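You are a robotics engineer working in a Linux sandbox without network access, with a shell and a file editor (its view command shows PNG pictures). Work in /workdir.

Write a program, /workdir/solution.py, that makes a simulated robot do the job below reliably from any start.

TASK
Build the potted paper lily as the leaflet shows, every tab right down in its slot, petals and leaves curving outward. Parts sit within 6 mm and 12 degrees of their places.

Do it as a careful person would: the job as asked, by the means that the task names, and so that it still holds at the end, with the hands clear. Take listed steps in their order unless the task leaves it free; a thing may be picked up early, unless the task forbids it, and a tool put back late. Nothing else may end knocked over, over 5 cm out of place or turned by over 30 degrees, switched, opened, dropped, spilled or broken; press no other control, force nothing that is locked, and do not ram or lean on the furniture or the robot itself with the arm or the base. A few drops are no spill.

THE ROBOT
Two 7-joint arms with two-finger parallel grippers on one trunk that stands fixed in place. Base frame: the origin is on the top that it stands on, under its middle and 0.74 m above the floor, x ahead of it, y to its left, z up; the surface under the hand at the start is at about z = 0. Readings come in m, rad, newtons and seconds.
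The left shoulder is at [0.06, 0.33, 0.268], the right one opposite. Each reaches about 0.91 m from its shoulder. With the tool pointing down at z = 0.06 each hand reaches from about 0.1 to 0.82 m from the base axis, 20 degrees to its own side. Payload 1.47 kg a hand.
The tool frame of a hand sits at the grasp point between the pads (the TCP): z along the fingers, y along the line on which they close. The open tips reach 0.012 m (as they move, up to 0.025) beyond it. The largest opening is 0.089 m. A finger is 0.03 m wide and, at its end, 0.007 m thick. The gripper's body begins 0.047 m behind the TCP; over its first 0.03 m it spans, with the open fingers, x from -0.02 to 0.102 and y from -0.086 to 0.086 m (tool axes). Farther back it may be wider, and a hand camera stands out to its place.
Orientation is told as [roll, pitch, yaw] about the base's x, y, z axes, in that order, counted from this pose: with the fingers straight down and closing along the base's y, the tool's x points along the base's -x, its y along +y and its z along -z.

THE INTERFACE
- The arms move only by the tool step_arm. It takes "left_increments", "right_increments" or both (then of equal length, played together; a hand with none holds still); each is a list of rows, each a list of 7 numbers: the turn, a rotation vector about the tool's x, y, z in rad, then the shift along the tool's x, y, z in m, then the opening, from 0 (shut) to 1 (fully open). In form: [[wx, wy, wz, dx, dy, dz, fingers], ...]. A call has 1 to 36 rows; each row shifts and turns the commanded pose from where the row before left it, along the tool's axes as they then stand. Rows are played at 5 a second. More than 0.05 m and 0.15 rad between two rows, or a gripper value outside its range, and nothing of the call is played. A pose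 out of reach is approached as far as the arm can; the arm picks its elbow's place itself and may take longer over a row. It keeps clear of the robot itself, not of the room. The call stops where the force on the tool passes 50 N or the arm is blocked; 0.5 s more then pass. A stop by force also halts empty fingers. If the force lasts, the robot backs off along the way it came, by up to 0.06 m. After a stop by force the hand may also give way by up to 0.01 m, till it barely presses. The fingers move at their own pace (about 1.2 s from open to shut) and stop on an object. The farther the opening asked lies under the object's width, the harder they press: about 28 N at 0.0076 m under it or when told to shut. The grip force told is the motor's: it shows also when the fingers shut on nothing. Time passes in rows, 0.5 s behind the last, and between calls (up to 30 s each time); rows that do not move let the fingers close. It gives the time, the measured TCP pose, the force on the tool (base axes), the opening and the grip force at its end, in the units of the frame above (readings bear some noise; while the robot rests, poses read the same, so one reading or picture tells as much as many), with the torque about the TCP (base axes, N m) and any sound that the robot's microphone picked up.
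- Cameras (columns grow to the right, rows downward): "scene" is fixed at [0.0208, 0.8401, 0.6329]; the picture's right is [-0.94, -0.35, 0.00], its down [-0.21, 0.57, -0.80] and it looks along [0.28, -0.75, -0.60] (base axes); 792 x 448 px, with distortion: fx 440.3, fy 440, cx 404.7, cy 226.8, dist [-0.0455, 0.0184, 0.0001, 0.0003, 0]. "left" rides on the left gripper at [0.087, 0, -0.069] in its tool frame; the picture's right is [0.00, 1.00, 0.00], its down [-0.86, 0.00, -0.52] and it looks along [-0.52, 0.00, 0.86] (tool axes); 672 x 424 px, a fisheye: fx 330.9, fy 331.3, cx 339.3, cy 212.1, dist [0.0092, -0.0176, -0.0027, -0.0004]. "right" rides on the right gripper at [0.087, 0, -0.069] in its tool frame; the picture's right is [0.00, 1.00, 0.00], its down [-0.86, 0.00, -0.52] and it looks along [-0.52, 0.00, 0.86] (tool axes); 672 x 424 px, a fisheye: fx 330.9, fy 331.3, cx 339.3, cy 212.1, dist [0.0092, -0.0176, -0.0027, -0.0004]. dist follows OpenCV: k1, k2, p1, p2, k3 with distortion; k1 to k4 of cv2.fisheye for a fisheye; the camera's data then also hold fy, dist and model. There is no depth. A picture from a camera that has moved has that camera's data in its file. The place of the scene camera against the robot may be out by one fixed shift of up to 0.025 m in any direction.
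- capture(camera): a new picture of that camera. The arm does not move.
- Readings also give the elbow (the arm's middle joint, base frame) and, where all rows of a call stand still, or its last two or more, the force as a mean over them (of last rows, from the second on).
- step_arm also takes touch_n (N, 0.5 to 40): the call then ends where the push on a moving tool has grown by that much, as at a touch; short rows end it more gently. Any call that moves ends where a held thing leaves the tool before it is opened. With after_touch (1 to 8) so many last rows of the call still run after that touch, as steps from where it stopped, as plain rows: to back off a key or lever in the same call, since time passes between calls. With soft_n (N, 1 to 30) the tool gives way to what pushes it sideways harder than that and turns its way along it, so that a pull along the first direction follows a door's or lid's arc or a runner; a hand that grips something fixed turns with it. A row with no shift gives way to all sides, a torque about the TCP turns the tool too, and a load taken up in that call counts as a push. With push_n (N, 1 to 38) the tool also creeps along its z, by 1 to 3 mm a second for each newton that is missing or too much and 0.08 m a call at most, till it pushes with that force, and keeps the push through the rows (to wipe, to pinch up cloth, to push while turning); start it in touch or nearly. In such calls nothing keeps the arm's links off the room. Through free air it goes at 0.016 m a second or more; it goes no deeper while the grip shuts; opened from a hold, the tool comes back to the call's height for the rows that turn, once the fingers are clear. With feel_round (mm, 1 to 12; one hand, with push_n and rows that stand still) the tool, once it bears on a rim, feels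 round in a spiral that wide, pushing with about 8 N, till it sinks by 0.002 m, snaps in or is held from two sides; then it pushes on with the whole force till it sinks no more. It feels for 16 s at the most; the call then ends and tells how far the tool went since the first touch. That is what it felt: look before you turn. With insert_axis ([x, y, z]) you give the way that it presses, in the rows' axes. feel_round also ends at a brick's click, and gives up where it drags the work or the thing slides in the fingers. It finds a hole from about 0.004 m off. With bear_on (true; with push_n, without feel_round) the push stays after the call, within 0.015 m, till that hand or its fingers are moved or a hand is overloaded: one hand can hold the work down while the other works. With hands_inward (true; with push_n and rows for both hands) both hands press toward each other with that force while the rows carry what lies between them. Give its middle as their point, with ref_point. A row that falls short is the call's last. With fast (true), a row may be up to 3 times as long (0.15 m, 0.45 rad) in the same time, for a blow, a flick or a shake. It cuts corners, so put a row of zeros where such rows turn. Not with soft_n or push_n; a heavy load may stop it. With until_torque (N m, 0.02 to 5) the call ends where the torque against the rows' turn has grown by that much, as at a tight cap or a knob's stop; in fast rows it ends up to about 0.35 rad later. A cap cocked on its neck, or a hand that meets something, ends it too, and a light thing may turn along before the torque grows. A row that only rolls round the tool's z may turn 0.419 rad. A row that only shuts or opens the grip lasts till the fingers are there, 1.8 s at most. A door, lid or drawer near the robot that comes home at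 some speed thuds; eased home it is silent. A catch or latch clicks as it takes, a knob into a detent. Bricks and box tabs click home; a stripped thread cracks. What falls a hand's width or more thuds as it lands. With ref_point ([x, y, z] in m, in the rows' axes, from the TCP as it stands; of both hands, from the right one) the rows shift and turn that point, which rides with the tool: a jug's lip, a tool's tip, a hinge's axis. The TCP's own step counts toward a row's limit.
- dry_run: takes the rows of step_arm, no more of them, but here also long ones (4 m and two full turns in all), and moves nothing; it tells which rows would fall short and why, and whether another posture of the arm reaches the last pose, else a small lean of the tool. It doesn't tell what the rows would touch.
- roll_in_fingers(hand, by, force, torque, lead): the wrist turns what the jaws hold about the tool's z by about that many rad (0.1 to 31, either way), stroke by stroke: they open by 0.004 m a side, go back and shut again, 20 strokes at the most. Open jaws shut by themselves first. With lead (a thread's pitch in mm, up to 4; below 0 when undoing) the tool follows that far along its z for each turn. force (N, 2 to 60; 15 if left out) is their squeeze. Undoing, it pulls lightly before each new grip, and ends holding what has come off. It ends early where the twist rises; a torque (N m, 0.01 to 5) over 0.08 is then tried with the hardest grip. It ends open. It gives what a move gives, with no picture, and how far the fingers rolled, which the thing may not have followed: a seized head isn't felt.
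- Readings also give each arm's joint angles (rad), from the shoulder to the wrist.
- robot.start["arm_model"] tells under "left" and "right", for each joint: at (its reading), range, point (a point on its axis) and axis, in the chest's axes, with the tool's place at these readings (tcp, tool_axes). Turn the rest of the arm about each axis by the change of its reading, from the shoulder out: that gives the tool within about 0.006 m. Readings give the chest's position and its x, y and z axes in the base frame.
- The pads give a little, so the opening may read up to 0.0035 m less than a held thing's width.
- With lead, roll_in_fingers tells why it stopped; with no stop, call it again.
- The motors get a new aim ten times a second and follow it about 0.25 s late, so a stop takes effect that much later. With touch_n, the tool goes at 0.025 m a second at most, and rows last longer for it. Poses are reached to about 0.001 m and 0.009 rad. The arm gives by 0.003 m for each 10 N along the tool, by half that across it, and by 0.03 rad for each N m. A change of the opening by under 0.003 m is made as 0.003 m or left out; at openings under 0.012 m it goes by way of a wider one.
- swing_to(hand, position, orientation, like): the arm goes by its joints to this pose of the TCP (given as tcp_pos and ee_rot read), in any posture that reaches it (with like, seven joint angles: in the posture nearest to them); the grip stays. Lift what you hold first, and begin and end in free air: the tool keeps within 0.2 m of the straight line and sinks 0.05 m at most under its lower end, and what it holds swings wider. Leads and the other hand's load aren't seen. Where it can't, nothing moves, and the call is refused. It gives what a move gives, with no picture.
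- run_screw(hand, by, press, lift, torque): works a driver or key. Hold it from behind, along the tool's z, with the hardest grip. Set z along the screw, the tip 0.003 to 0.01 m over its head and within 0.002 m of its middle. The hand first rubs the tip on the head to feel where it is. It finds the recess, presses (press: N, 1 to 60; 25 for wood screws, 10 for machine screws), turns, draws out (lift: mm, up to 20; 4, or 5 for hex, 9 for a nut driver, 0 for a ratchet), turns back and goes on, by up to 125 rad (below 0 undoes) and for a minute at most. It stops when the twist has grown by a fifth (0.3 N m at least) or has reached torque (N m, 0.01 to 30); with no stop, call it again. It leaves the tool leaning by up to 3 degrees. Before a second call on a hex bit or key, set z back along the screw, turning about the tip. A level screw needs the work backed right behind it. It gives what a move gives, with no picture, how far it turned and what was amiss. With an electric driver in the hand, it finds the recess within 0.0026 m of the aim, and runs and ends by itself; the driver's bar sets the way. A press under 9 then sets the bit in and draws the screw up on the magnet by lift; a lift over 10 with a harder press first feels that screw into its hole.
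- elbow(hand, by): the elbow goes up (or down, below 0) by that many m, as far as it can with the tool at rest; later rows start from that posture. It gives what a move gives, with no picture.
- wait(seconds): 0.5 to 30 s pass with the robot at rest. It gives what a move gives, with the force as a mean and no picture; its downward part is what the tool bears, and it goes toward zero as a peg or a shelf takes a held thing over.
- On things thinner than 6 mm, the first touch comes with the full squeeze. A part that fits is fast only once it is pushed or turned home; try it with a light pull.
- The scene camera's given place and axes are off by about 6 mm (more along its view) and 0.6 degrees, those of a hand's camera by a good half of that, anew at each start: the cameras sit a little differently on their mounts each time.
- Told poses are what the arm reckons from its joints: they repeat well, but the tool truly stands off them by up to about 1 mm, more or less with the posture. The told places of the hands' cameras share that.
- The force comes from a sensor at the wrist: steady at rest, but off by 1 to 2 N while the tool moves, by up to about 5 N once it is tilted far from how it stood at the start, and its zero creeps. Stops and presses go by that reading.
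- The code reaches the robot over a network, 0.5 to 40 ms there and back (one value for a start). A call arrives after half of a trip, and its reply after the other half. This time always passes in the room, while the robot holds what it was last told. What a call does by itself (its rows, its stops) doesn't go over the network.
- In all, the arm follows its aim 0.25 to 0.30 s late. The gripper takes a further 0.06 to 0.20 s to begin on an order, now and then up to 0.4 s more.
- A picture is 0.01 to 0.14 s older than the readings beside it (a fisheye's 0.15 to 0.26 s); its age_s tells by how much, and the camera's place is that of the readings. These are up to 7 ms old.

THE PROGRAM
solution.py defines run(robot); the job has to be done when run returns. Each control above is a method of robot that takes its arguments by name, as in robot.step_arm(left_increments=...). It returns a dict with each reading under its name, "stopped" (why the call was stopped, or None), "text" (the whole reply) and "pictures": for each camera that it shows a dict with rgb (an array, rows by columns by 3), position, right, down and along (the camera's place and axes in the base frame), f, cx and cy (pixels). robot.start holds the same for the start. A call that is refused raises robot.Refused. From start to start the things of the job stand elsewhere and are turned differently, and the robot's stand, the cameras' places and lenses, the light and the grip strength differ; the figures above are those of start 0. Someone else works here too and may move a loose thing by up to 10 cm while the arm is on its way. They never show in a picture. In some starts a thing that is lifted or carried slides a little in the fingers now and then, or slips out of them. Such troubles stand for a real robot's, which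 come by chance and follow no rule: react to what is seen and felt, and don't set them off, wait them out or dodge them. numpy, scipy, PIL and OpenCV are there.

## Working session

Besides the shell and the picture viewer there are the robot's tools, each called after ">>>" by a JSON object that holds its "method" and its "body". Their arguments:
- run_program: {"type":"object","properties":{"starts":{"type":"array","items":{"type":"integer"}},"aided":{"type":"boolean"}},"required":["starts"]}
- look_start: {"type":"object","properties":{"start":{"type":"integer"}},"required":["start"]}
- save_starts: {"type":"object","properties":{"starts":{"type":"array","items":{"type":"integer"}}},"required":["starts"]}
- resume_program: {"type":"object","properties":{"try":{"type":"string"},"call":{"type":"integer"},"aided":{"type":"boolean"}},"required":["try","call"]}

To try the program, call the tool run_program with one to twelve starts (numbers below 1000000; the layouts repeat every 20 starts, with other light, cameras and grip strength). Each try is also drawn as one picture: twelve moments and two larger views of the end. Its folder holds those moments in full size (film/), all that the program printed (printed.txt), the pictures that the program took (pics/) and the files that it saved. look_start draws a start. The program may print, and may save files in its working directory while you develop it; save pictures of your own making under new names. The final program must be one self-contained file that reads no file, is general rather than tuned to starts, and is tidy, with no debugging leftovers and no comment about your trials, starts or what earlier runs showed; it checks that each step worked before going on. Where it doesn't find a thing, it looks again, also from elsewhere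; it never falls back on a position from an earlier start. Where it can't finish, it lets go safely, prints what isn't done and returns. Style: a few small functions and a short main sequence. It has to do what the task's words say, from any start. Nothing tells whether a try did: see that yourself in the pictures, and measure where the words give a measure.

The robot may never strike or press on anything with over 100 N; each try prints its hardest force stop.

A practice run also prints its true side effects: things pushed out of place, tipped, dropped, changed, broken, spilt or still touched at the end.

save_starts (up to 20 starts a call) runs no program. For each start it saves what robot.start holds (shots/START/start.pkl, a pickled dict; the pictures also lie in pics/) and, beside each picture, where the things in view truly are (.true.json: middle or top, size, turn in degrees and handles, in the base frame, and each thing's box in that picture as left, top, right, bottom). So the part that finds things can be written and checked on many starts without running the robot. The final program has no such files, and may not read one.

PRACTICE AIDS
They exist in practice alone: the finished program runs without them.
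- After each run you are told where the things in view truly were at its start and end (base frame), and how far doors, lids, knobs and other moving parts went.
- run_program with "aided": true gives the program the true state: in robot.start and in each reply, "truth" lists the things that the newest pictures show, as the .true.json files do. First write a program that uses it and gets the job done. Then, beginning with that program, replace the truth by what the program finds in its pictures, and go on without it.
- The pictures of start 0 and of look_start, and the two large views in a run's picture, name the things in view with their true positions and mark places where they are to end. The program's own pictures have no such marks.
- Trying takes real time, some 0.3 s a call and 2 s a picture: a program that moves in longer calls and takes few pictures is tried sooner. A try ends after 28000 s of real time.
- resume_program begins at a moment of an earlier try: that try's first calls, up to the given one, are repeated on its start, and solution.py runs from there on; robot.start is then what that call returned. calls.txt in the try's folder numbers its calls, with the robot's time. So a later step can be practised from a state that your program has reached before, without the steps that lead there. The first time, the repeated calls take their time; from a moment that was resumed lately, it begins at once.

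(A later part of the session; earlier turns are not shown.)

View /workdir/view/scenes0.png

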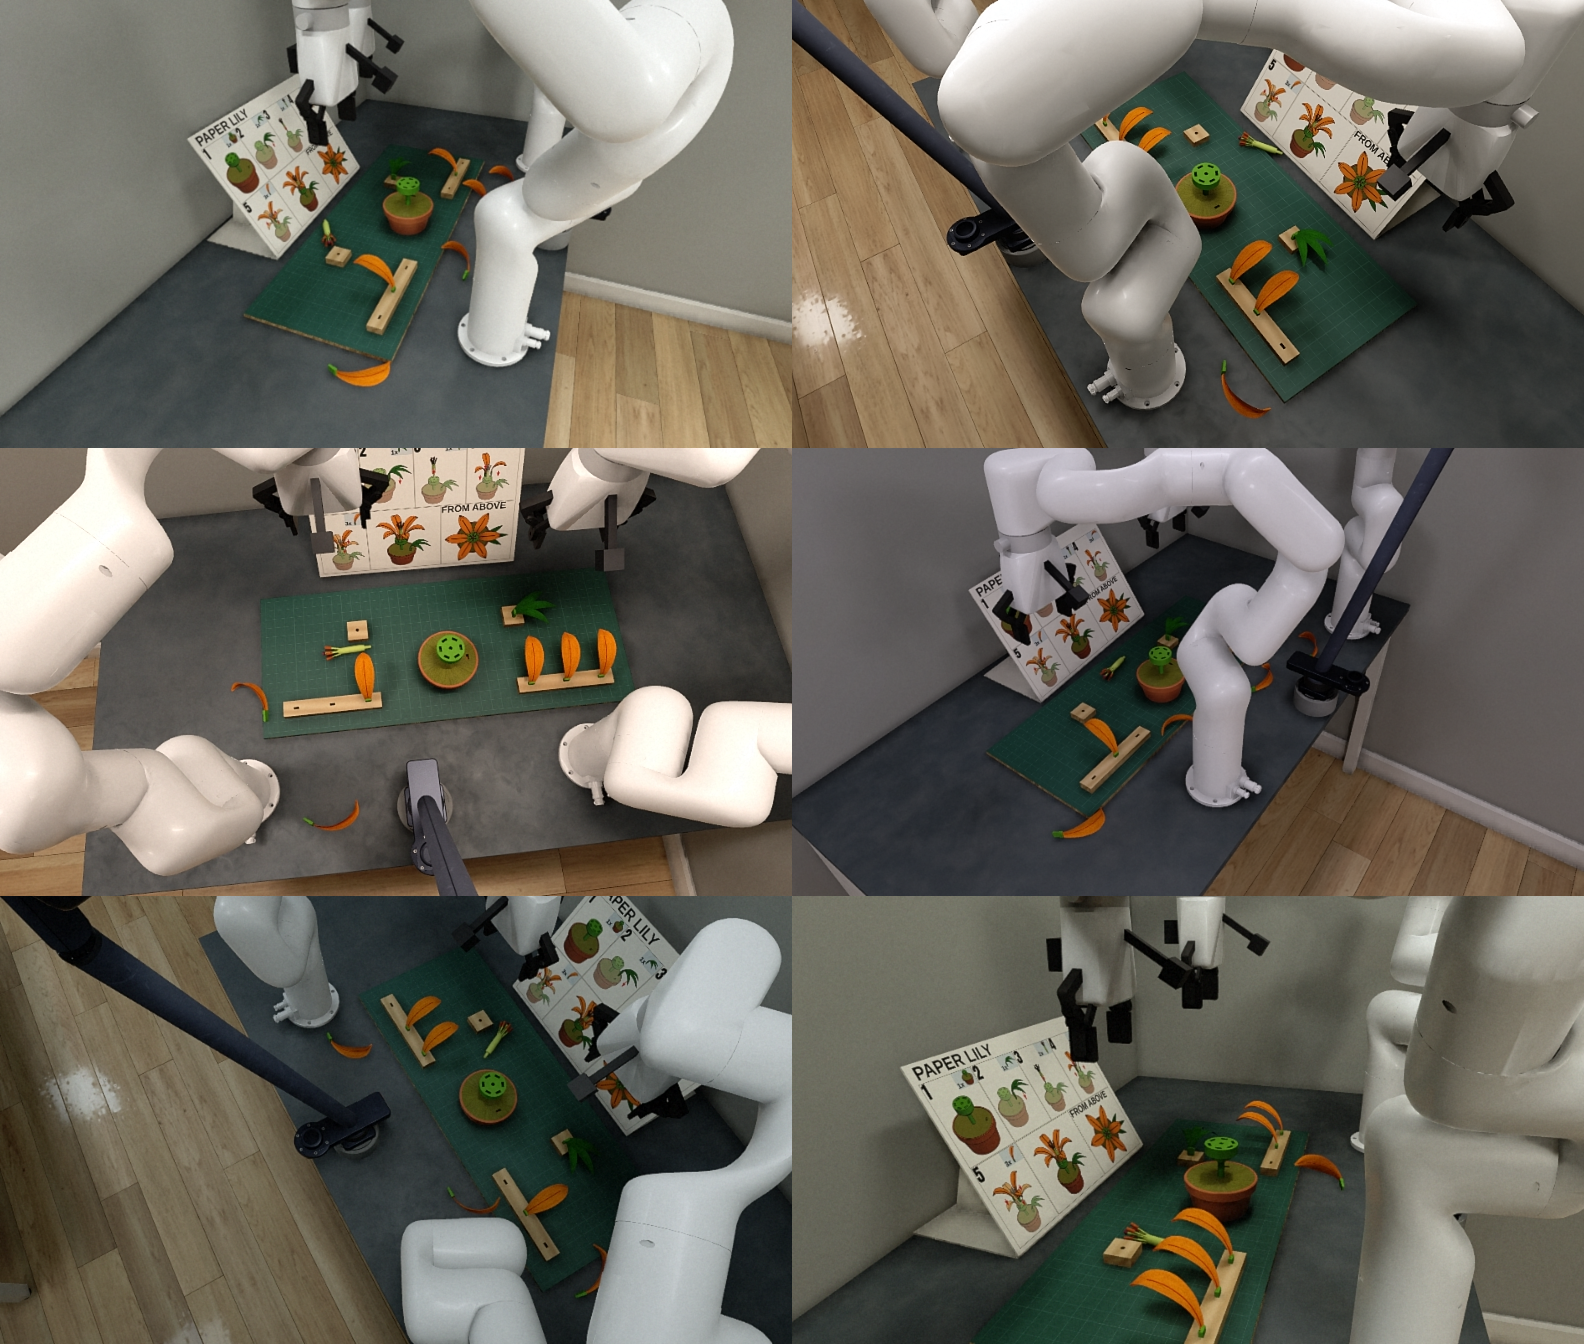

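View /workdir/view/scenes6.png

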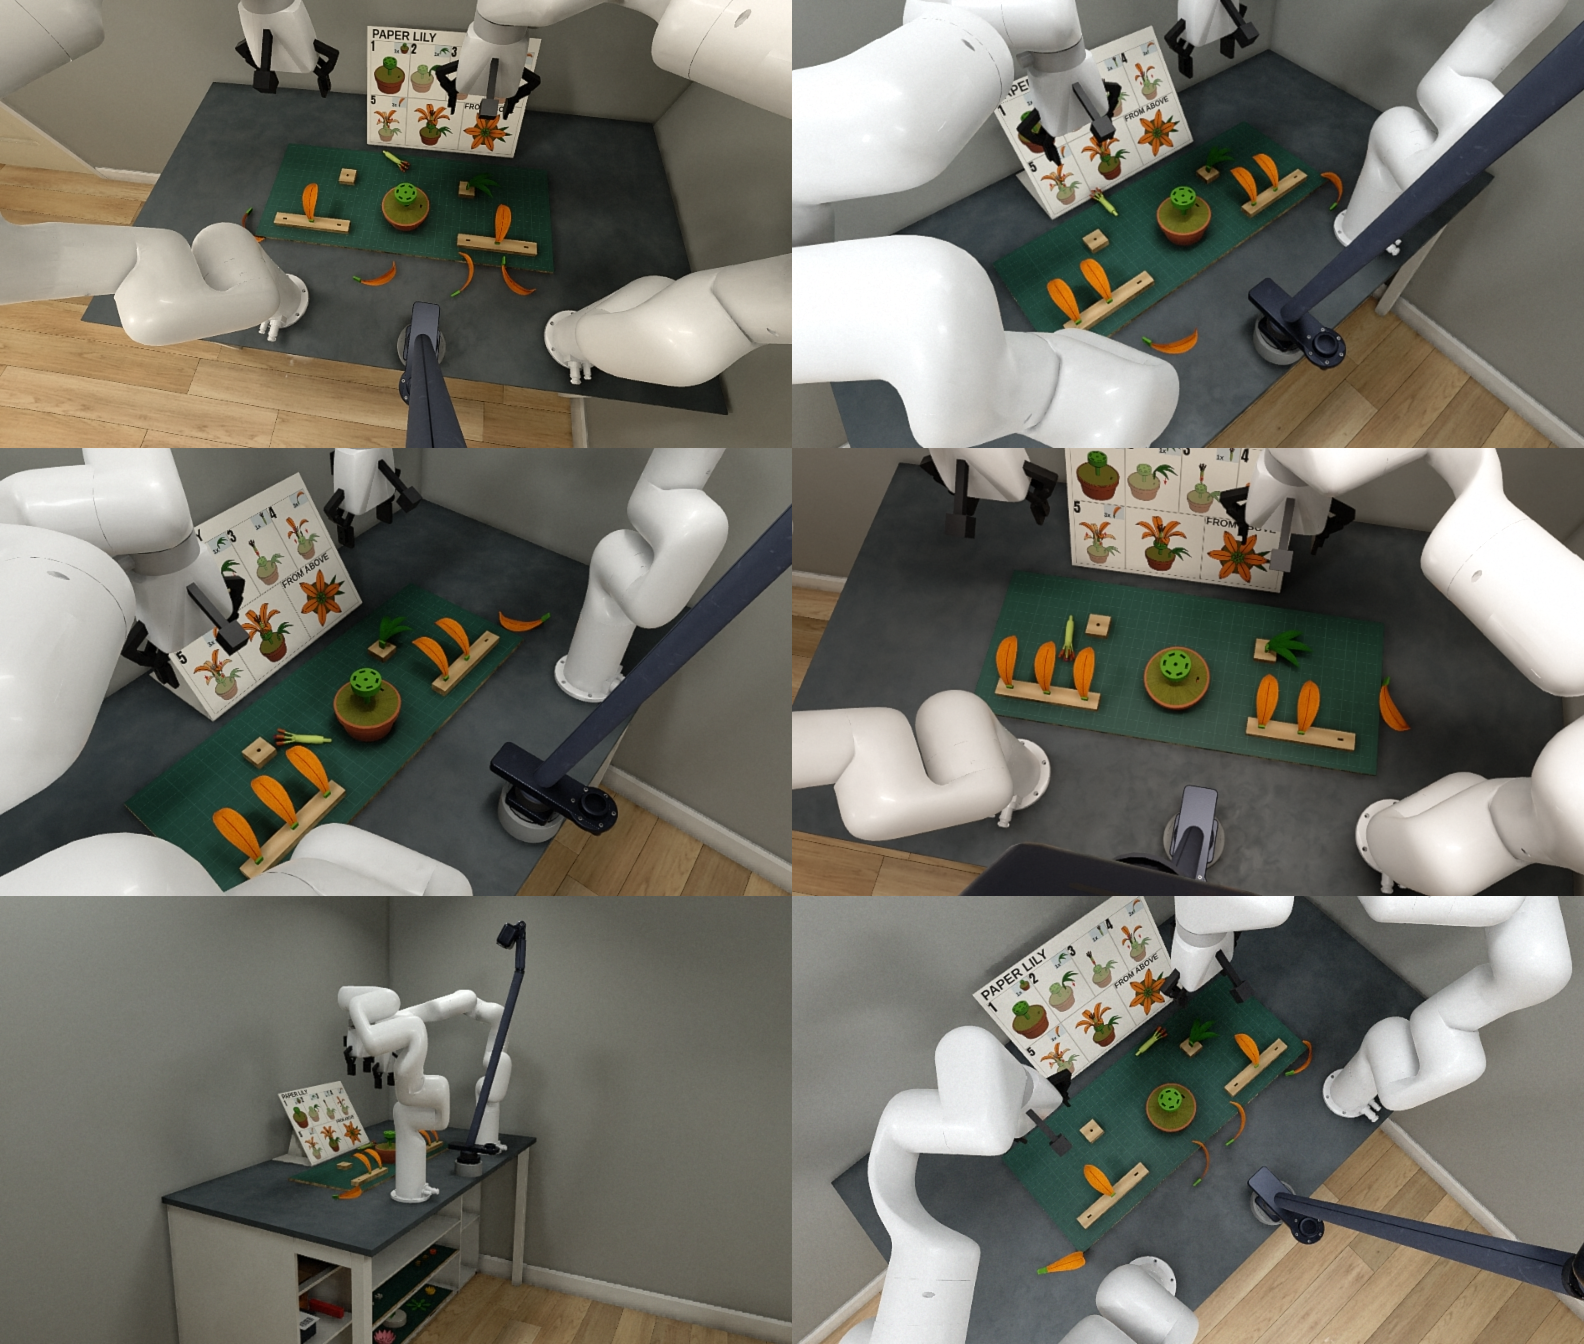

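View /workdir/view/scenes12.png

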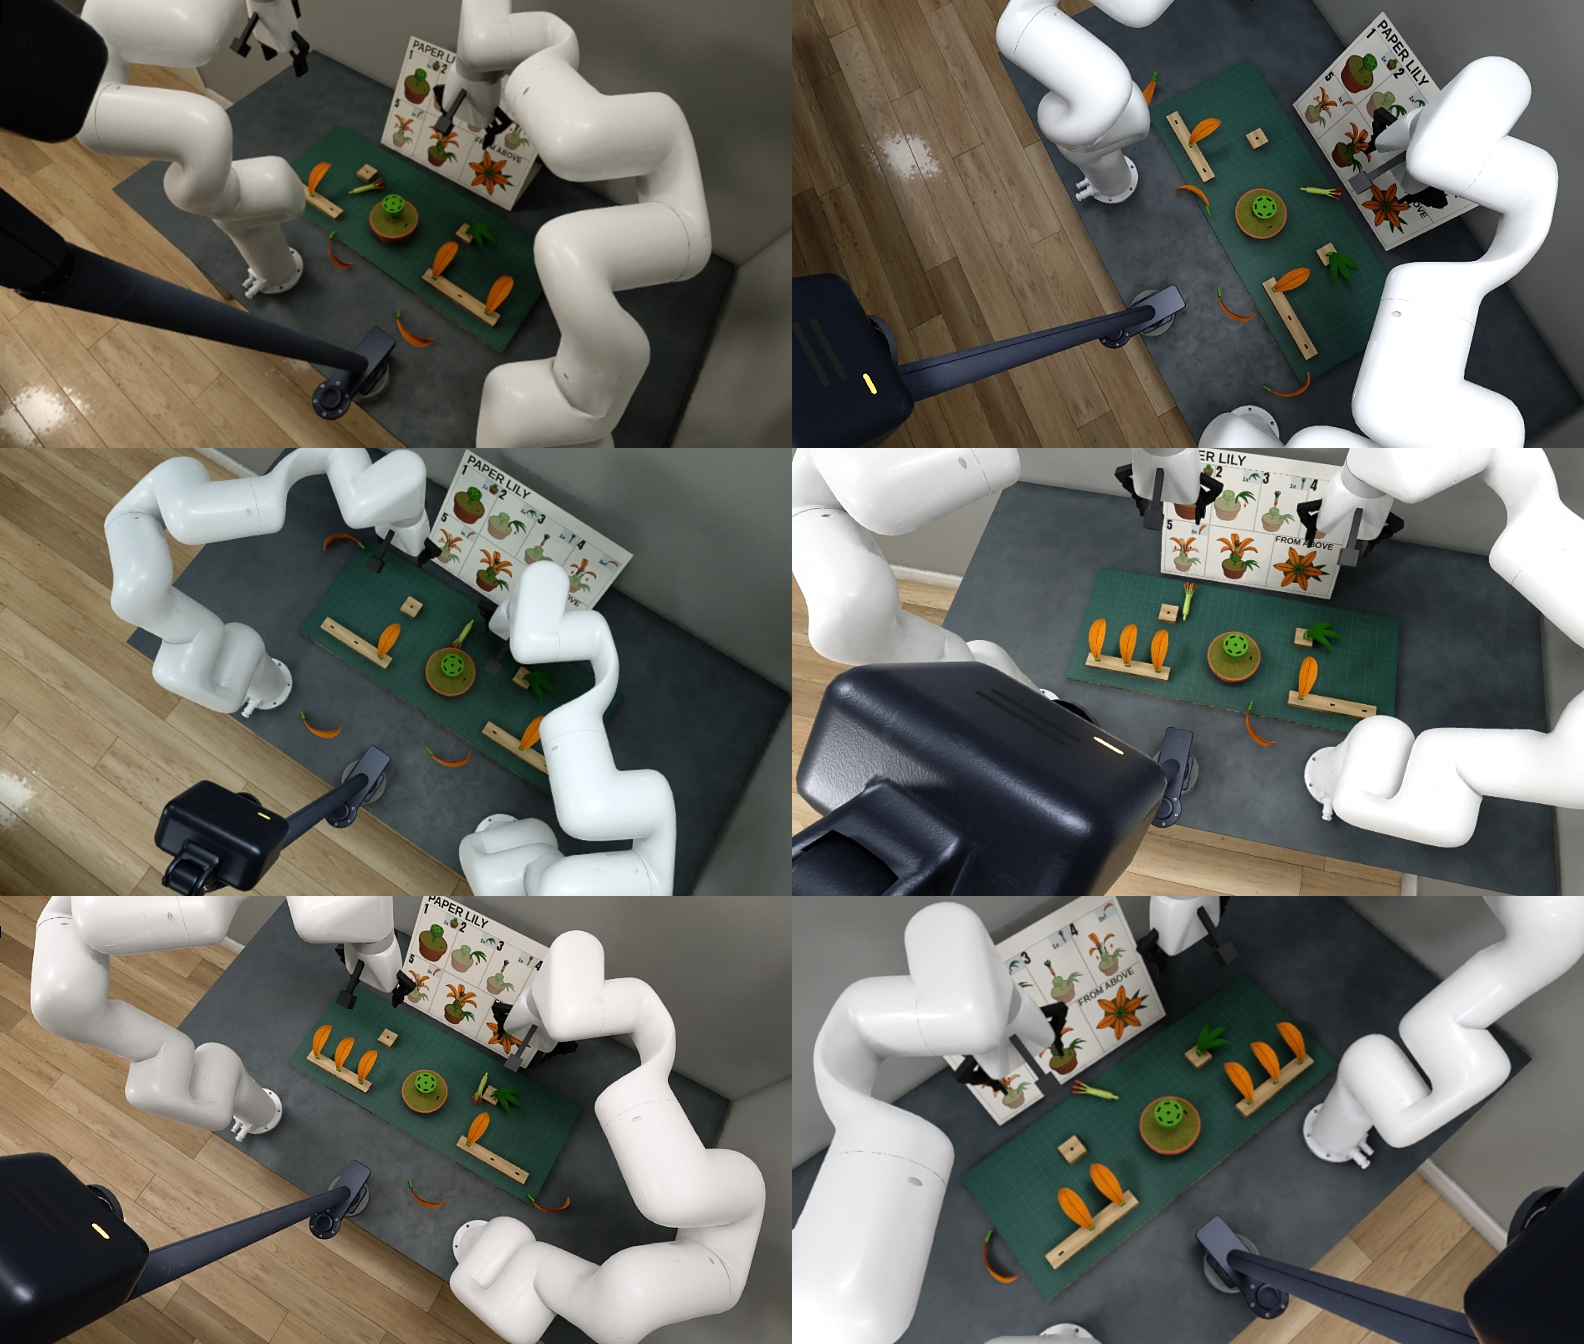

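```bash
cd /workdir; mkdir -p dev; cat > dev/base.py <<'EOF'
import numpy as np, cv2, pickle, os, json, time
from scipy.spatial.transform import Rotation as Rot
R0=np.diag([-1.,1.,-1.])
def rpy2R(e): return Rot.from_euler('xyz',e).as_matrix()@R0
def R2rpy(R): return Rot.from_matrix(R@R0.T).as_euler('xyz')
def unit(v): v=np.asarray(v,float); return v/np.linalg.norm(v)
CAM_P=np.array([0.087,0,-0.069]); CAM_R=np.array([[0,1,0],[-0.856,0,-0.517],[-0.517,0,0.856]]).T
class Bot:
    def __init__(s,robot):
        s.r=robot; s.last=dict(robot.start); s.grip={h:min(1,s.last[h+'_width']/0.089) for h in ('left','right')}; s.n=0
    def pose(s,h): return np.array(s.last[h+'_tcp_pos']), rpy2R(s.last[h+'_ee_rot'])
    def upd(s,rep):
        s.last.update(rep); return rep
    def rows(s,h,p,R,g=None,step=0.04,ang=0.13):
        p0,Ra=s.pose(h); g=s.grip[h] if g is None else g
        w=Rot.from_matrix(Ra.T@R).as_rotvec(); d=np.array(p)-p0
        n=int(max(1,np.ceil(np.linalg.norm(d)/step),np.ceil(np.linalg.norm(w)/ang)))
        out=[];Rc=Ra
        for i in range(n):
            out.append([*(w/n),*(Rc.T@d/n),g]); Rc=Rc@Rot.from_rotvec(w/n).as_matrix()
        s.grip[h]=g
        return [[float(x) for x in r] for r in out]
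    def go(s,h,p,R=None,g=None,step=0.04,**kw):
        if R is None: R=s.pose(h)[1]
        rows=s.rows(h,p,R,g,step)
        for i in range(0,len(rows),36):
            rep=s.upd(s.r.step_arm(**{h+'_increments':rows[i:i+36]},**kw))
        q,Q=s.pose(h)
        print('go',h,np.round(p,4),'err',np.round((q-p)*1000,1),np.round(np.degrees(Rot.from_matrix(R.T@Q).as_rotvec()),2),rep['stopped'],'F',rep[h+'_wrist_force'],'w',rep[h+'_width'],'t',rep['clock'])
        return rep
    def cap(s,c,name):
        rep=s.r.capture(camera=c); s.upd(rep)
        pic=rep['pictures'][c]
        pickle.dump(rep,open(f'{name}.pkl','wb'))
        return pic
    def look(s,h,target,dirn,dist,right,name):
        a=unit(dirn); r=unit(np.array(right)-a*np.dot(a,right)); Rc=np.array([r,np.cross(a,r),a]).T
        R=Rc@CAM_R.T; R=Rot.from_matrix(R).as_matrix()
        p=np.array(target)-a*dist-R@CAM_P
        s.go(h,p,R); s.r.wait(seconds=0.5)
        return s.cap(h,name)
EOF
cat > dev/e1.py <<'EOF'
def run(robot):
    print(os.getcwd(), os.listdir('.'), os.path.exists('/workdir/dev/base.py'), [a for a in dir(robot) if a[0]!='_'])
    print(robot.start.get('truth'))
    b=Bot(robot)
    rep=b.go('right',[0.40,-0.25,0.32])
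    print(rep['text']); print(rep.keys(), rep.get('pictures',{}).keys())
    print(robot.dry_run(left_increments=[[0,0,0,0,0,0.1,1],[0,0,0,-1,0,0,1]]))
    b.look('left',[0.60,0.075,0.13],[0.85,0,-0.52],0.27,[0,1,0],'leaf_all')
    for i,(y,z,x) in enumerate([(0.19,0.17,0.615),(0.06,0.17,0.615),(-0.05,0.17,0.615)]):
        b.look('left',[x,y,z],[0.8,0,-0.6],0.17,[0,1,0],f'leaf_{i}')
    for i,(y,z,x) in enumerate([(-0.05,0.06,0.57),(0.07,0.06,0.57),(0.2,0.06,0.57)]):
        b.look('left',[x,y,z],[0.7,0,-0.7],0.19,[0,1,0],f'leafb_{i}')
    b.go('left',[0.35,0.2,0.25],R0)
    b.look('left',[0.315,0.075,0.12],[0,0,-1],0.13,[0,1,0],'pot_top')
    b.look('left',[0.315,0.075,0.12],[0.5,0,-0.85],0.14,[0,1,0],'pot_a')
    b.go('left',[0.35,0.2,0.25],R0)
    b.look('left',[0.30,0.305,0.05],[0.5,0,-0.85],0.17,[0,1,0],'petal_a')
    b.look('left',[0.30,0.305,0.05],[0,0,-1],0.15,[0,1,0],'petal_top')
    b.look('left',[0.254,0.471,0.01],[0,0,-1],0.12,[0,1,0],'loose_top')
    b.go('left',[0.35,0.3,0.2],R0)
    b.look('left',[0.465,0.177,0.02],[0.1,0,-1],0.13,[0,1,0],'stamen_top')
    b.go('left',[0.35,0.3,0.3],R0)
    b.look('right',[0.41,-0.116,0.04],[0.1,0,-1],0.14,[0,1,0],'spray_top')
    b.look('right',[0.41,-0.116,0.04],[0.6,0,-0.8],0.16,[0,1,0],'spray_a')
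    print(b.last.get('truth'))
EOF
cat dev/base.py dev/e1.py > solution.py
```

```text
(no output)
```

>>> {"method": "run_program", "body": {"starts": [0], "aided": true}}

```text
start 0: the program ran to its end; ended at 51 s after 51 calls; force stops 0; side effects: none; picture: runs/002_start0/film.png
truly, at the start (base frame, m): leaf spray middle [0.41, -0.116, 0.035], turned -90.0 degrees; stamen bunch middle [0.475, 0.177, 0.019], turned 124.0 degrees; lily petal middle [0.178, 0.166, 0.01], turned -7.0 degrees; lily petal middle [0.3, 0.305, 0.048], turned 0.0 degrees; lily petal middle [0.254, 0.471, 0.008], turned -115.0 degrees; lily petal middle [0.198, -0.087, 0.016], turned -7.0 degrees; lily petal middle [0.3, -0.155, 0.048], turned 0.0 degrees; lily petal middle [0.146, -0.2, 0.008], turned -5.0 degrees; lily leaflet middle [0.635, 0.075, 0.133], turned -90.0 degrees; lily pot middle [0.315, 0.075, 0.065], turned -90.0 degrees; lily project board middle [0.36, 0.075, 0.012], turned -90.0 degrees
truly, at the end (base frame, m): leaf spray middle [0.398, -0.075, 0.035], turned -88.0 degrees; stamen bunch middle [0.455, 0.218, 0.019], turned 126.0 degrees; lily petal middle [0.173, 0.17, 0.014], turned -6.0 degrees; lily petal middle [0.274, 0.34, 0.048], turned 2.0 degrees; lily petal middle [0.238, 0.487, 0.009], turned -137.0 degrees; lily petal middle [0.29, -0.117, 0.048], turned 2.0 degrees; lily pot middle [0.297, 0.112, 0.065], turned -88.0 degrees; lily project board middle [0.342, 0.114, 0.012], turned -88.0 degrees; lily leaflet middle [0.635, 0.075, 0.133], turned -90.0 degrees
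ne F [-0.4, 0.2, -0.2] w 0.0889 t 29.4
go left [0.3    0.305  0.1265] err [-0.2  0.6  1.1] [-0.23 -0.32 -0.06] None F [0.0, -0.2, 0.1] w 0.0889 t 30.9
go left [0.3388 0.305  0.096 ] err [ 0.9  0.2 -0.1] [-0.11  0.27  0.  ] None F [1.0, -0.8, 0.3] w 0.0889 t 34.2
go left [0.2928 0.471  0.026 ] err [-0.5 -0.8  0.8] [0.37 0.04 0.25] None F [1.5, -3.7, 3.8] w 0.0889 t 36.8
go left [0.35 0.3  0.2 ] err [-0.8 -0.9 -2.3] [-0.57 -0.29 -0.29] None F [0.1, 0.2, -0.3] w 0.0889 t 39.7
go left [0.501  0.177  0.0497] err [-0.7 -0.4  1. ] [ 0.19 -0.04  0.21] None F [0.8, -0.1, 0.4] w 0.0889 t 42.4
go left [0.35 0.3  0.3 ] err [ 1.1 -0.9  0.5] [-0.4   0.17  0.23] None F [0.0, 0.0, 0.0] w 0.0889 t 45.7
go right [ 0.445  -0.116   0.0796] err [-0.1 -0.3 -0.4] [ 0.05  0.19 -0.1 ] None F [0.1, 0.1, -0.2] w 0.0889 t 47.9
go right [ 0.4075 -0.116   0.108 ] err [ 0.   0.2 -0.3] [ 0.24 -0.05  0.11] None F [0.0, 0.1, 0.0] w 0.0889 t 50.4
[{'name': 'leaf spray', 'centre': [0.398, -0.075, 0.035], 'size': [0.089, 0.073, 0.056], 'yaw': -88.0, 'tilt': 4, 'foot_top_z': [0.004, 0.066]}, {'name': 'stamen bunch', 'centre': [0.455, 0.218, 0.019], 'size': [0.028, 0.032, 0.099], 'yaw': 126.0, 'tilt': 84, 'foot_top_z': [0.0, 0.037]}, {'name': 'lily petal', 'centre': [0.173, 0.17, 0.014], 'size': [0.082, 0.035, 0.081], 'yaw': -6.0, 'tilt': 82, 'foot_top_z': [-0.013, 0.041]}, {'name': 'lily petal', 'centre': [0.274, 0.34, 0.048], 'size': [0.082, 0.035, 0.081], 'yaw': 2.0, 'tilt': 5, 'foot_top_z': [0.004, 0.093]}, {'name': 'lily petal', 'centre': [0.238, 0.487, 0.009], 'size': [0.082, 0.035, 0.081], 'yaw': -137.0, 'tilt': 77, 'foot_top_z': [-0.022, 0.04]}, {'name': 'lily petal', 'centre': [0.182, -0.067, 0.018], 'size': [0.082, 0.035, 0.081], 'yaw': 4.0, 'tilt': 85, 'foot_top_z': [-0.012, 0.048]}, {'name': 'lily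 petal', 'centre': [0.29, -0.117, 0.048], 'size': [0.082, 0.035, 0.081], 'yaw': 2.0, 'tilt': 4, 'foot_top_z': [0.005, 0.091]}, {'name': 'lily petal', 'centre': [0.146, -0.2, 0.008], 'size': [0.082, 0.035, 0.081], 'yaw': -5.0, 'tilt': 77, 'foot_top_z': [-0.024, 0.041]}, {'name': 'lily pot', 'centre': [0.297, 0.112, 0.065], 'size': [0.112, 0.112, 0.112], 'yaw': -88.0, 'tilt': 0, 'foot_top_z': [0.009, 0.121]}, {'name': 'lily project board', 'centre': [0.342, 0.114, 0.012], 'size': [0.74, 0.3, 0.024], 'yaw': -88.0, 'tilt': 0, 'foot_top_z': [0.0, 0.024]}, {'name': 'lily leaflet', 'centre': [0.635, 0.075, 0.133], 'size': [0.42, 0.193, 0.265], 'yaw': -90.0, 'tilt': 0, 'foot_top_z': [0.0, 0.265]}]
```

```bash
cd /workdir; ls runs/002_start0 runs/002_start0/pics runs/002_start0/film; cut -c1-900 runs/002_start0/printed.txt | grep -v "^\[{"; cat runs/002_start0/calls.txt | cut -c1-200 | head -20; python3 - <<'EOF'
import pickle,glob,os
for f in sorted(glob.glob('runs/002_start0/*.pkl'),key=lambda f:pickle.load(open(f,'rb')).get('clock',0)):
    d=pickle.load(open(f,'rb'))
    print(f,d.get('clock'),[(t['name'],t['centre']) for t in d.get('truth',[]) if 'board' in t['name']])
EOF
```

```text
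runs/002_start0:
calls.txt
film
film.png
leaf_0.pkl
leaf_1.pkl
leaf_2.pkl
leaf_all.pkl
leafb_0.pkl
leafb_1.pkl
leafb_2.pkl
loose_top.pkl
petal_a.pkl
petal_top.pkl
pics
pot_a.pkl
pot_top.pkl
printed.txt
solution.py
spray_a.pkl
spray_top.pkl
stamen_top.pkl

runs/002_start0/film:
00_0s.png
01_6s.png
02_12s.png
03_12s.png
04_17s.png
05_24s.png
06_29s.png
07_35s.png
08_42s.png
09_42s.png
10_48s.png
11_51s.png

runs/002_start0/pics:
000_left.json
000_left.png
000_right.json
000_right.png
000_scene.json
000_scene.png
006_left.json
006_left.png
009_left.json
009_left.png
012_left.json
012_left.png
016_left.json
016_left.png
019_left.json
019_left.png
023_left.json
023_left.png
026_left.json
026_left.png
031_left.json
031_left.png
034_left.json
034_left.png
039_left.json
039_left.png
043_left.json
043_left.png
046_left.json
046_left.png
051_left.json
051_left.png
056_right.json
056_right.png
059_right.json
059_right.png
/workdir/runs/002_start0 ['.link', 'solution.py', 'printed.txt', 'pics'] True ['Refused', 'start']
go right [ 0.4  -0.25  0.32] err [0.3 0.3 0.1] [0. 0. 0.] None F [0.2, 0.1, -0.2] w 0.0889 t 2.8
clock: 2.8
left_tcp_pos: [0.3665, 0.2829, 0.3414]
left_ee_rot: [0.0, 0.0, 0.0]
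left_wrist_force: [0.1, 0.0, 0.1]
left_torque: [0.0, 0.01, 0.0]
left_width: 0.0889
left_grasp_force: 0.1
left_joint angles: [0.651, -0.621, -0.351, 2.229, -0.202, 1.504, -2.766]
left_elbow: [-0.0331, 0.423, 0.535]
right_tcp_pos: [0.4003, -0.2497, 0.3201]
right_ee_rot: [0.0, 0.0, 0.0]
right_wrist_force: [0.2, 0.1, -0.2]
right_torque: [-0.01, 0.02, 0.0]
right_width: 0.0889
right_grasp_force: 0.1
right_joint angles: [0.314, -0.44, -0.066, 2.201, -0.028, 1.382, -2.882]
right_elbow: [-0.013, -0.357, 0.5549]
right joints allow a turn about the tool's z of: [6.283, -0.175]
chest position: [-0.0001, -0.0, 0.2681]
chest axes: [[1.0, 0.0, 0.0], [0.0, 1.0, 0.0], [0.0, 0.0, 1.0]]
dict_keys(['stopped', 'text', 'clock', 'left_tcp_pos', 'left_ee_rot', 'left_wrist_force', 'left_torque', 'left_width', 'left_grasp_force', 'left_joint angles', 'left_elbow', 'right_tcp_pos', 'right_ee_rot', 'right_wrist_force', 'right_torque', 'right_width', 'right_grasp_force', 'right_joint angles', 'right_elbow', "right joints allow a turn about the tool's z of", 'chest position', 'chest axes', 'truth', 'pictures']) dict_keys([])
{'stopped': None, 'text': 'left hand would fall short: row 2 (row 2: joint 7 at its end (1 is at the shoulder); short by 0.621 m and 0.0 rad; no clear posture reaches the last pose from here)', 'left hand would fall short': 'row 2 (row 2: joint 7 at its end (1 is at the shoulder); short by 0.621 m and 0.0 rad; no clear posture reaches the last pose from here)', 'truth': [{'name': 'leaf spray', 'centre': [0.41, -0.116, 0.035], 'size': [0.089, 0.073, 0.056], 'yaw': -90.0, 'tilt': 4, 'foot_top_z': [0.005, 0.066]}, {'name': 'stamen bunch', 'centre': [0.475, 0.177, 0.019], 'size': [0.028, 0.032, 0.099], 'yaw': 124.0, 'tilt': 84, 'foot_top_z': [0.0, 0.037]}, {'name': 'lily petal', 'centre':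 [0.178, 0.166, 0.01], 'size': [0.082, 0.035, 0.081], 'yaw': -7.0, 'tilt': 78, 'foot_top_z': [-0.018, 0.038]}, {'name': 'lily petal', 'centre': [0.3, 0.305, 0.048], 'size': [0.082, 0.035, 0.081], 'yaw': 0.0,
go left [0.4787 0.075  0.2497] err [ 0.  -0.7  0.9] [-0.17  0.31 -0.1 ] None F [-0.3, -0.6, 0.3] w 0.0889 t 4.7
go left [0.5855 0.19   0.2406] err [ 0.5 -0.2 -1. ] [ 0.24 -0.17  0.16] None F [-0.7, -0.1, -0.4] w 0.0889 t 7.0
go left [0.5855 0.06   0.2406] err [-0.6 -0.3  0.2] [-0.06 -0.17 -0.16] None F [-0.3, 0.0, 0.2] w 0.0889 t 9.7
go left [ 0.5855 -0.05    0.2406] err [1.4 0.8 0.4] [ 0.   -0.12  0.  ] None F [-0.8, -0.6, 0.3] w 0.0889 t 11.8
go left [ 0.5367 -0.05    0.1482] err [-0.8 -0.2 -0.2] [-0.11 -0.05 -0.  ] None F [-0.5, -0.4, 0.1] w 0.0889 t 13.9
go left [0.5367 0.07   0.1482] err [-0.9 -0.2  0.2] [0.14 0.   0.11] None F [0.1, -0.5, -0.1] w 0.0889 t 16.3
go left [0.5367 0.2    0.1482] err [ 0.3  0.3 -0.1] [ 0.03 -0.05  0.11] None F [-0.7, -0.2, 0.5] w 0.0889 t 18.6
go left [0.35 0.2  0.25] err [-0.1 -0.9  0.2] [ 0.11 -0.11  0.  ] None F [0.2, 0.0, -0.3] w 0.0889 t 21.4
go left [0.3538 0.075  0.146 ] err [0.6 0.3 0.4] [-0.17  0.38 -0.19] None F [1.0, -0.7, 0.9] w 0.0889 t 23.7
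go left [0.3302 0.075  0.1707] err [-0.3  0.6 -0.2] [0.11 0.08 0.23] None F [0.3, 0.2, -0.2] w 0.0889 t 27.0
go left [0.35 0.2  0.25] err [-0.8 -0.2 -0.6] [ 0.29 -0.   -0.23] None F [-0.4, 0.2, -0.2] w 0.0889 t 29.4
go left [0.3    0.305  0.1265] err [-0.2  0.6  1.1] [-0.23 -0.32 -0.06] None F [0.0, -0.2, 0.1] w 0.0889 t 30.9
go left [0.3388 0.305  0.096 ] err [ 0.9  0.2 -0.1] [-0.11  0.27  0.  ] None F [1.0, -0.8, 0.3] w 0.0889 t 34.2
go left [0.2928 0.471  0.026 ] err [-0.5 -0.8  0.8] [0.37 0.04 0.25] None F [1.5, -3.7, 3.8] w 0.0889 t 36.8
go left [0.35 0.3  0.2 ] err [-0.8 -0.9 -2.3] [-0.57 -0.29 -0.29] None F [0.1, 0.2, -0.3] w 0.0889 t 39.7
go left [0.501  0.177  0.0497] err [-0.7 -0.4  1. ] [ 0.19 -0.04  0.21] None F [0.8, -0.1, 0.4] w 0.0889 t 42.4
go left [0.35 0.3  0.3 ] err [ 1.1 -0.9  0.5] [-0.4   0.17  0.23] None F [0.0, 0.0, 0.0] w 0.0889 t 45.7
go right [ 0.445  -0.116   0.0796] err [-0.1 -0.3 -0.4] [ 0.05  0.19 -0.1 ] None F [0.1, 0.1, -0.2] w 0.0889 t 47.9
go right [ 0.4075 -0.116   0.108 ] err [ 0.   0.2 -0.3] [ 0.24 -0.05  0.11] None F [0.0, 0.1, 0.0] w 0.0889 t 50.4
1 2.8 s step_arm
2 2.8 s dry_run
3 4.7 s step_arm
4 5.7 s wait
5 5.7 s capture
6 7.0 s step_arm
7 8.1 s wait
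8 8.1 s capture
9 9.7 s step_arm
10 10.7 s wait
11 10.7 s capture
12 11.8 s step_arm
13 12.8 s wait
14 12.8 s capture
15 13.9 s step_arm
16 14.9 s wait
17 14.9 s capture
18 16.3 s step_arm
19 17.3 s wait
20 17.3 s capture
runs/002_start0/pot_top.pkl None [('lily project board', [0.36, 0.075, 0.012])]
runs/002_start0/spray_a.pkl None [('lily project board', [0.342, 0.114, 0.012])]
runs/002_start0/petal_top.pkl None [('lily project board', [0.36, 0.075, 0.012])]
runs/002_start0/leaf_0.pkl None [('lily project board', [0.36, 0.075, 0.012])]
runs/002_start0/petal_a.pkl None [('lily project board', [0.36, 0.075, 0.012])]
runs/002_start0/leaf_1.pkl None [('lily project board', [0.36, 0.075, 0.012])]
runs/002_start0/leaf_all.pkl None [('lily project board', [0.36, 0.075, 0.012])]
runs/002_start0/loose_top.pkl None [('lily project board', [0.342, 0.114, 0.012])]
runs/002_start0/pot_a.pkl None [('lily project board', [0.36, 0.075, 0.012])]
runs/002_start0/spray_top.pkl None [('lily project board', [0.342, 0.114, 0.012])]
runs/002_start0/leafb_0.pkl None [('lily project board', [0.36, 0.075, 0.012])]
runs/002_start0/stamen_top.pkl None [('lily project board', [0.342, 0.114, 0.012])]
runs/002_start0/leafb_1.pkl None [('lily project board', [0.36, 0.075, 0.012])]
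runs/002_start0/leafb_2.pkl None [('lily project board', [0.36, 0.075, 0.012])]
runs/002_start0/leaf_2.pkl None [('lily project board', [0.36, 0.075, 0.012])]
```

View /workdir/runs/002_start0/film.png

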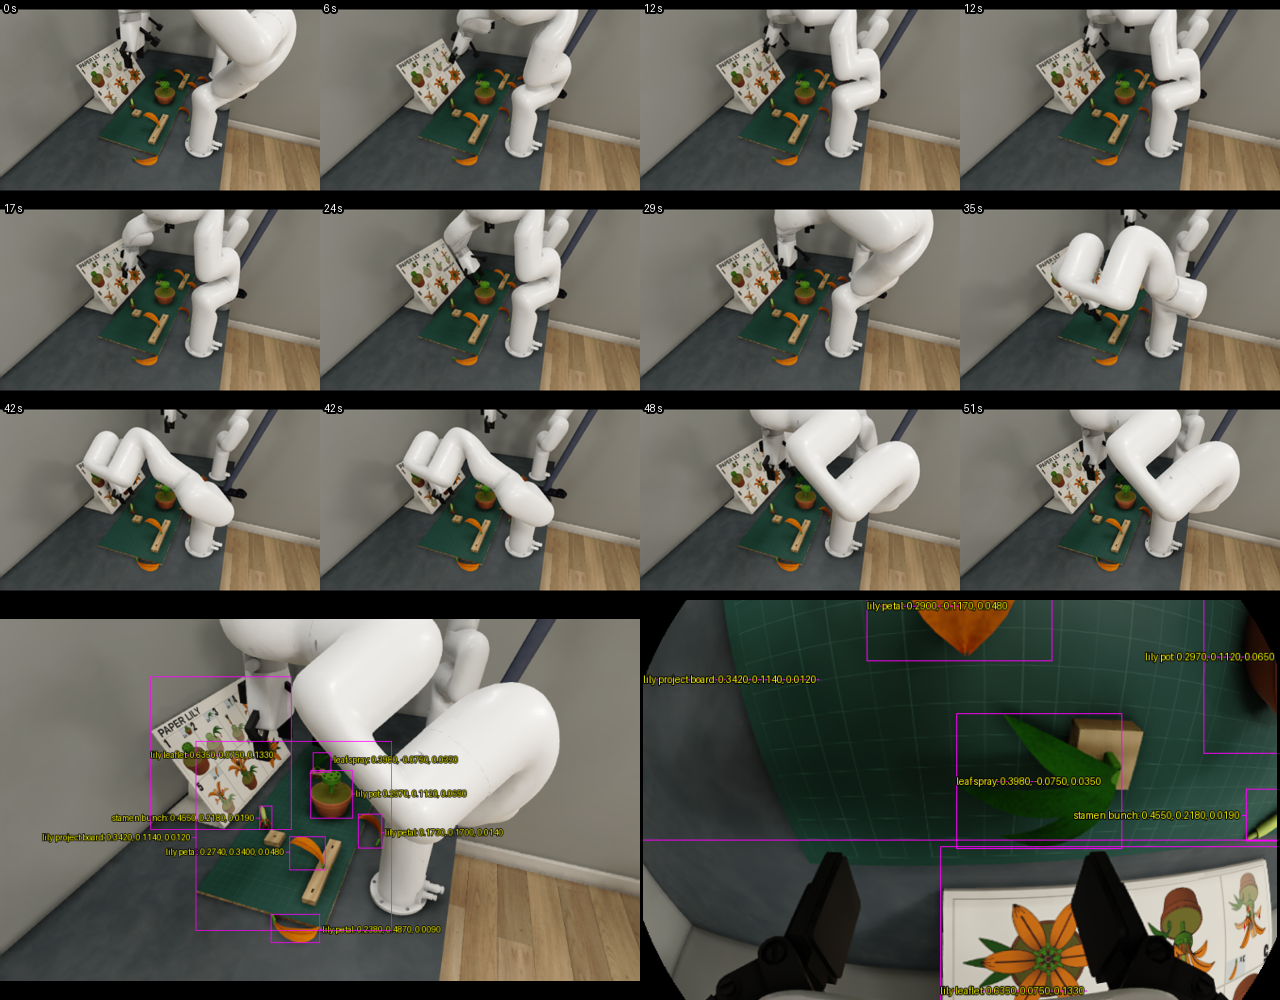

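```bash
cd /workdir; cat > dev/mont.py <<'EOF'
import sys,pickle,numpy as np,cv2
def load(f):
    if f.endswith('.pkl'):
        d=pickle.load(open(f,'rb')); p=d['pictures'] if 'pictures' in d else {'x':d}
        return list(p.values())[0]['rgb'][:,:,::-1]
    return cv2.imread(f)
out=sys.argv[1]; cols=int(sys.argv[2]); sc=float(sys.argv[3])
ims=[cv2.resize(load(f),None,fx=sc,fy=sc,interpolation=cv2.INTER_CUBIC if sc>1 else cv2.INTER_AREA) for f in sys.argv[4:]]
h=max(i.shape[0] for i in ims); w=max(i.shape[1] for i in ims)
W=np.zeros((h*((len(ims)+cols-1)//cols),w*cols,3),np.uint8)
for i,im in enumerate(ims): W[(i//cols)*h:(i//cols)*h+im.shape[0],(i%cols)*w:(i%cols)*w+im.shape[1]]=im
cv2.imwrite(out,W)
EOF
python3 - <<'EOF'
import cv2
P='runs/002_start0/pics/'
ims=[cv2.rotate(cv2.imread(P+f'{n:03d}_left.png'),cv2.ROTATE_180) for n in (9,12,16,26,23,19)]
import numpy as np
ims=[cv2.resize(i[40:400,120:560],None,fx=1.4,fy=1.4,interpolation=cv2.INTER_CUBIC) for i in ims]
cv2.imwrite('view/a.png',np.vstack([np.hstack(ims[:3]),np.hstack(ims[3:])]))
EOF
R=runs/002_start0; python3 dev/mont.py view/b.png 2 1.2 $R/pot_top.pkl $R/pot_a.pkl $R/petal_a.pkl $R/petal_top.pkl $R/loose_top.pkl $R/stamen_top.pkl
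```

```text
(no output)
```

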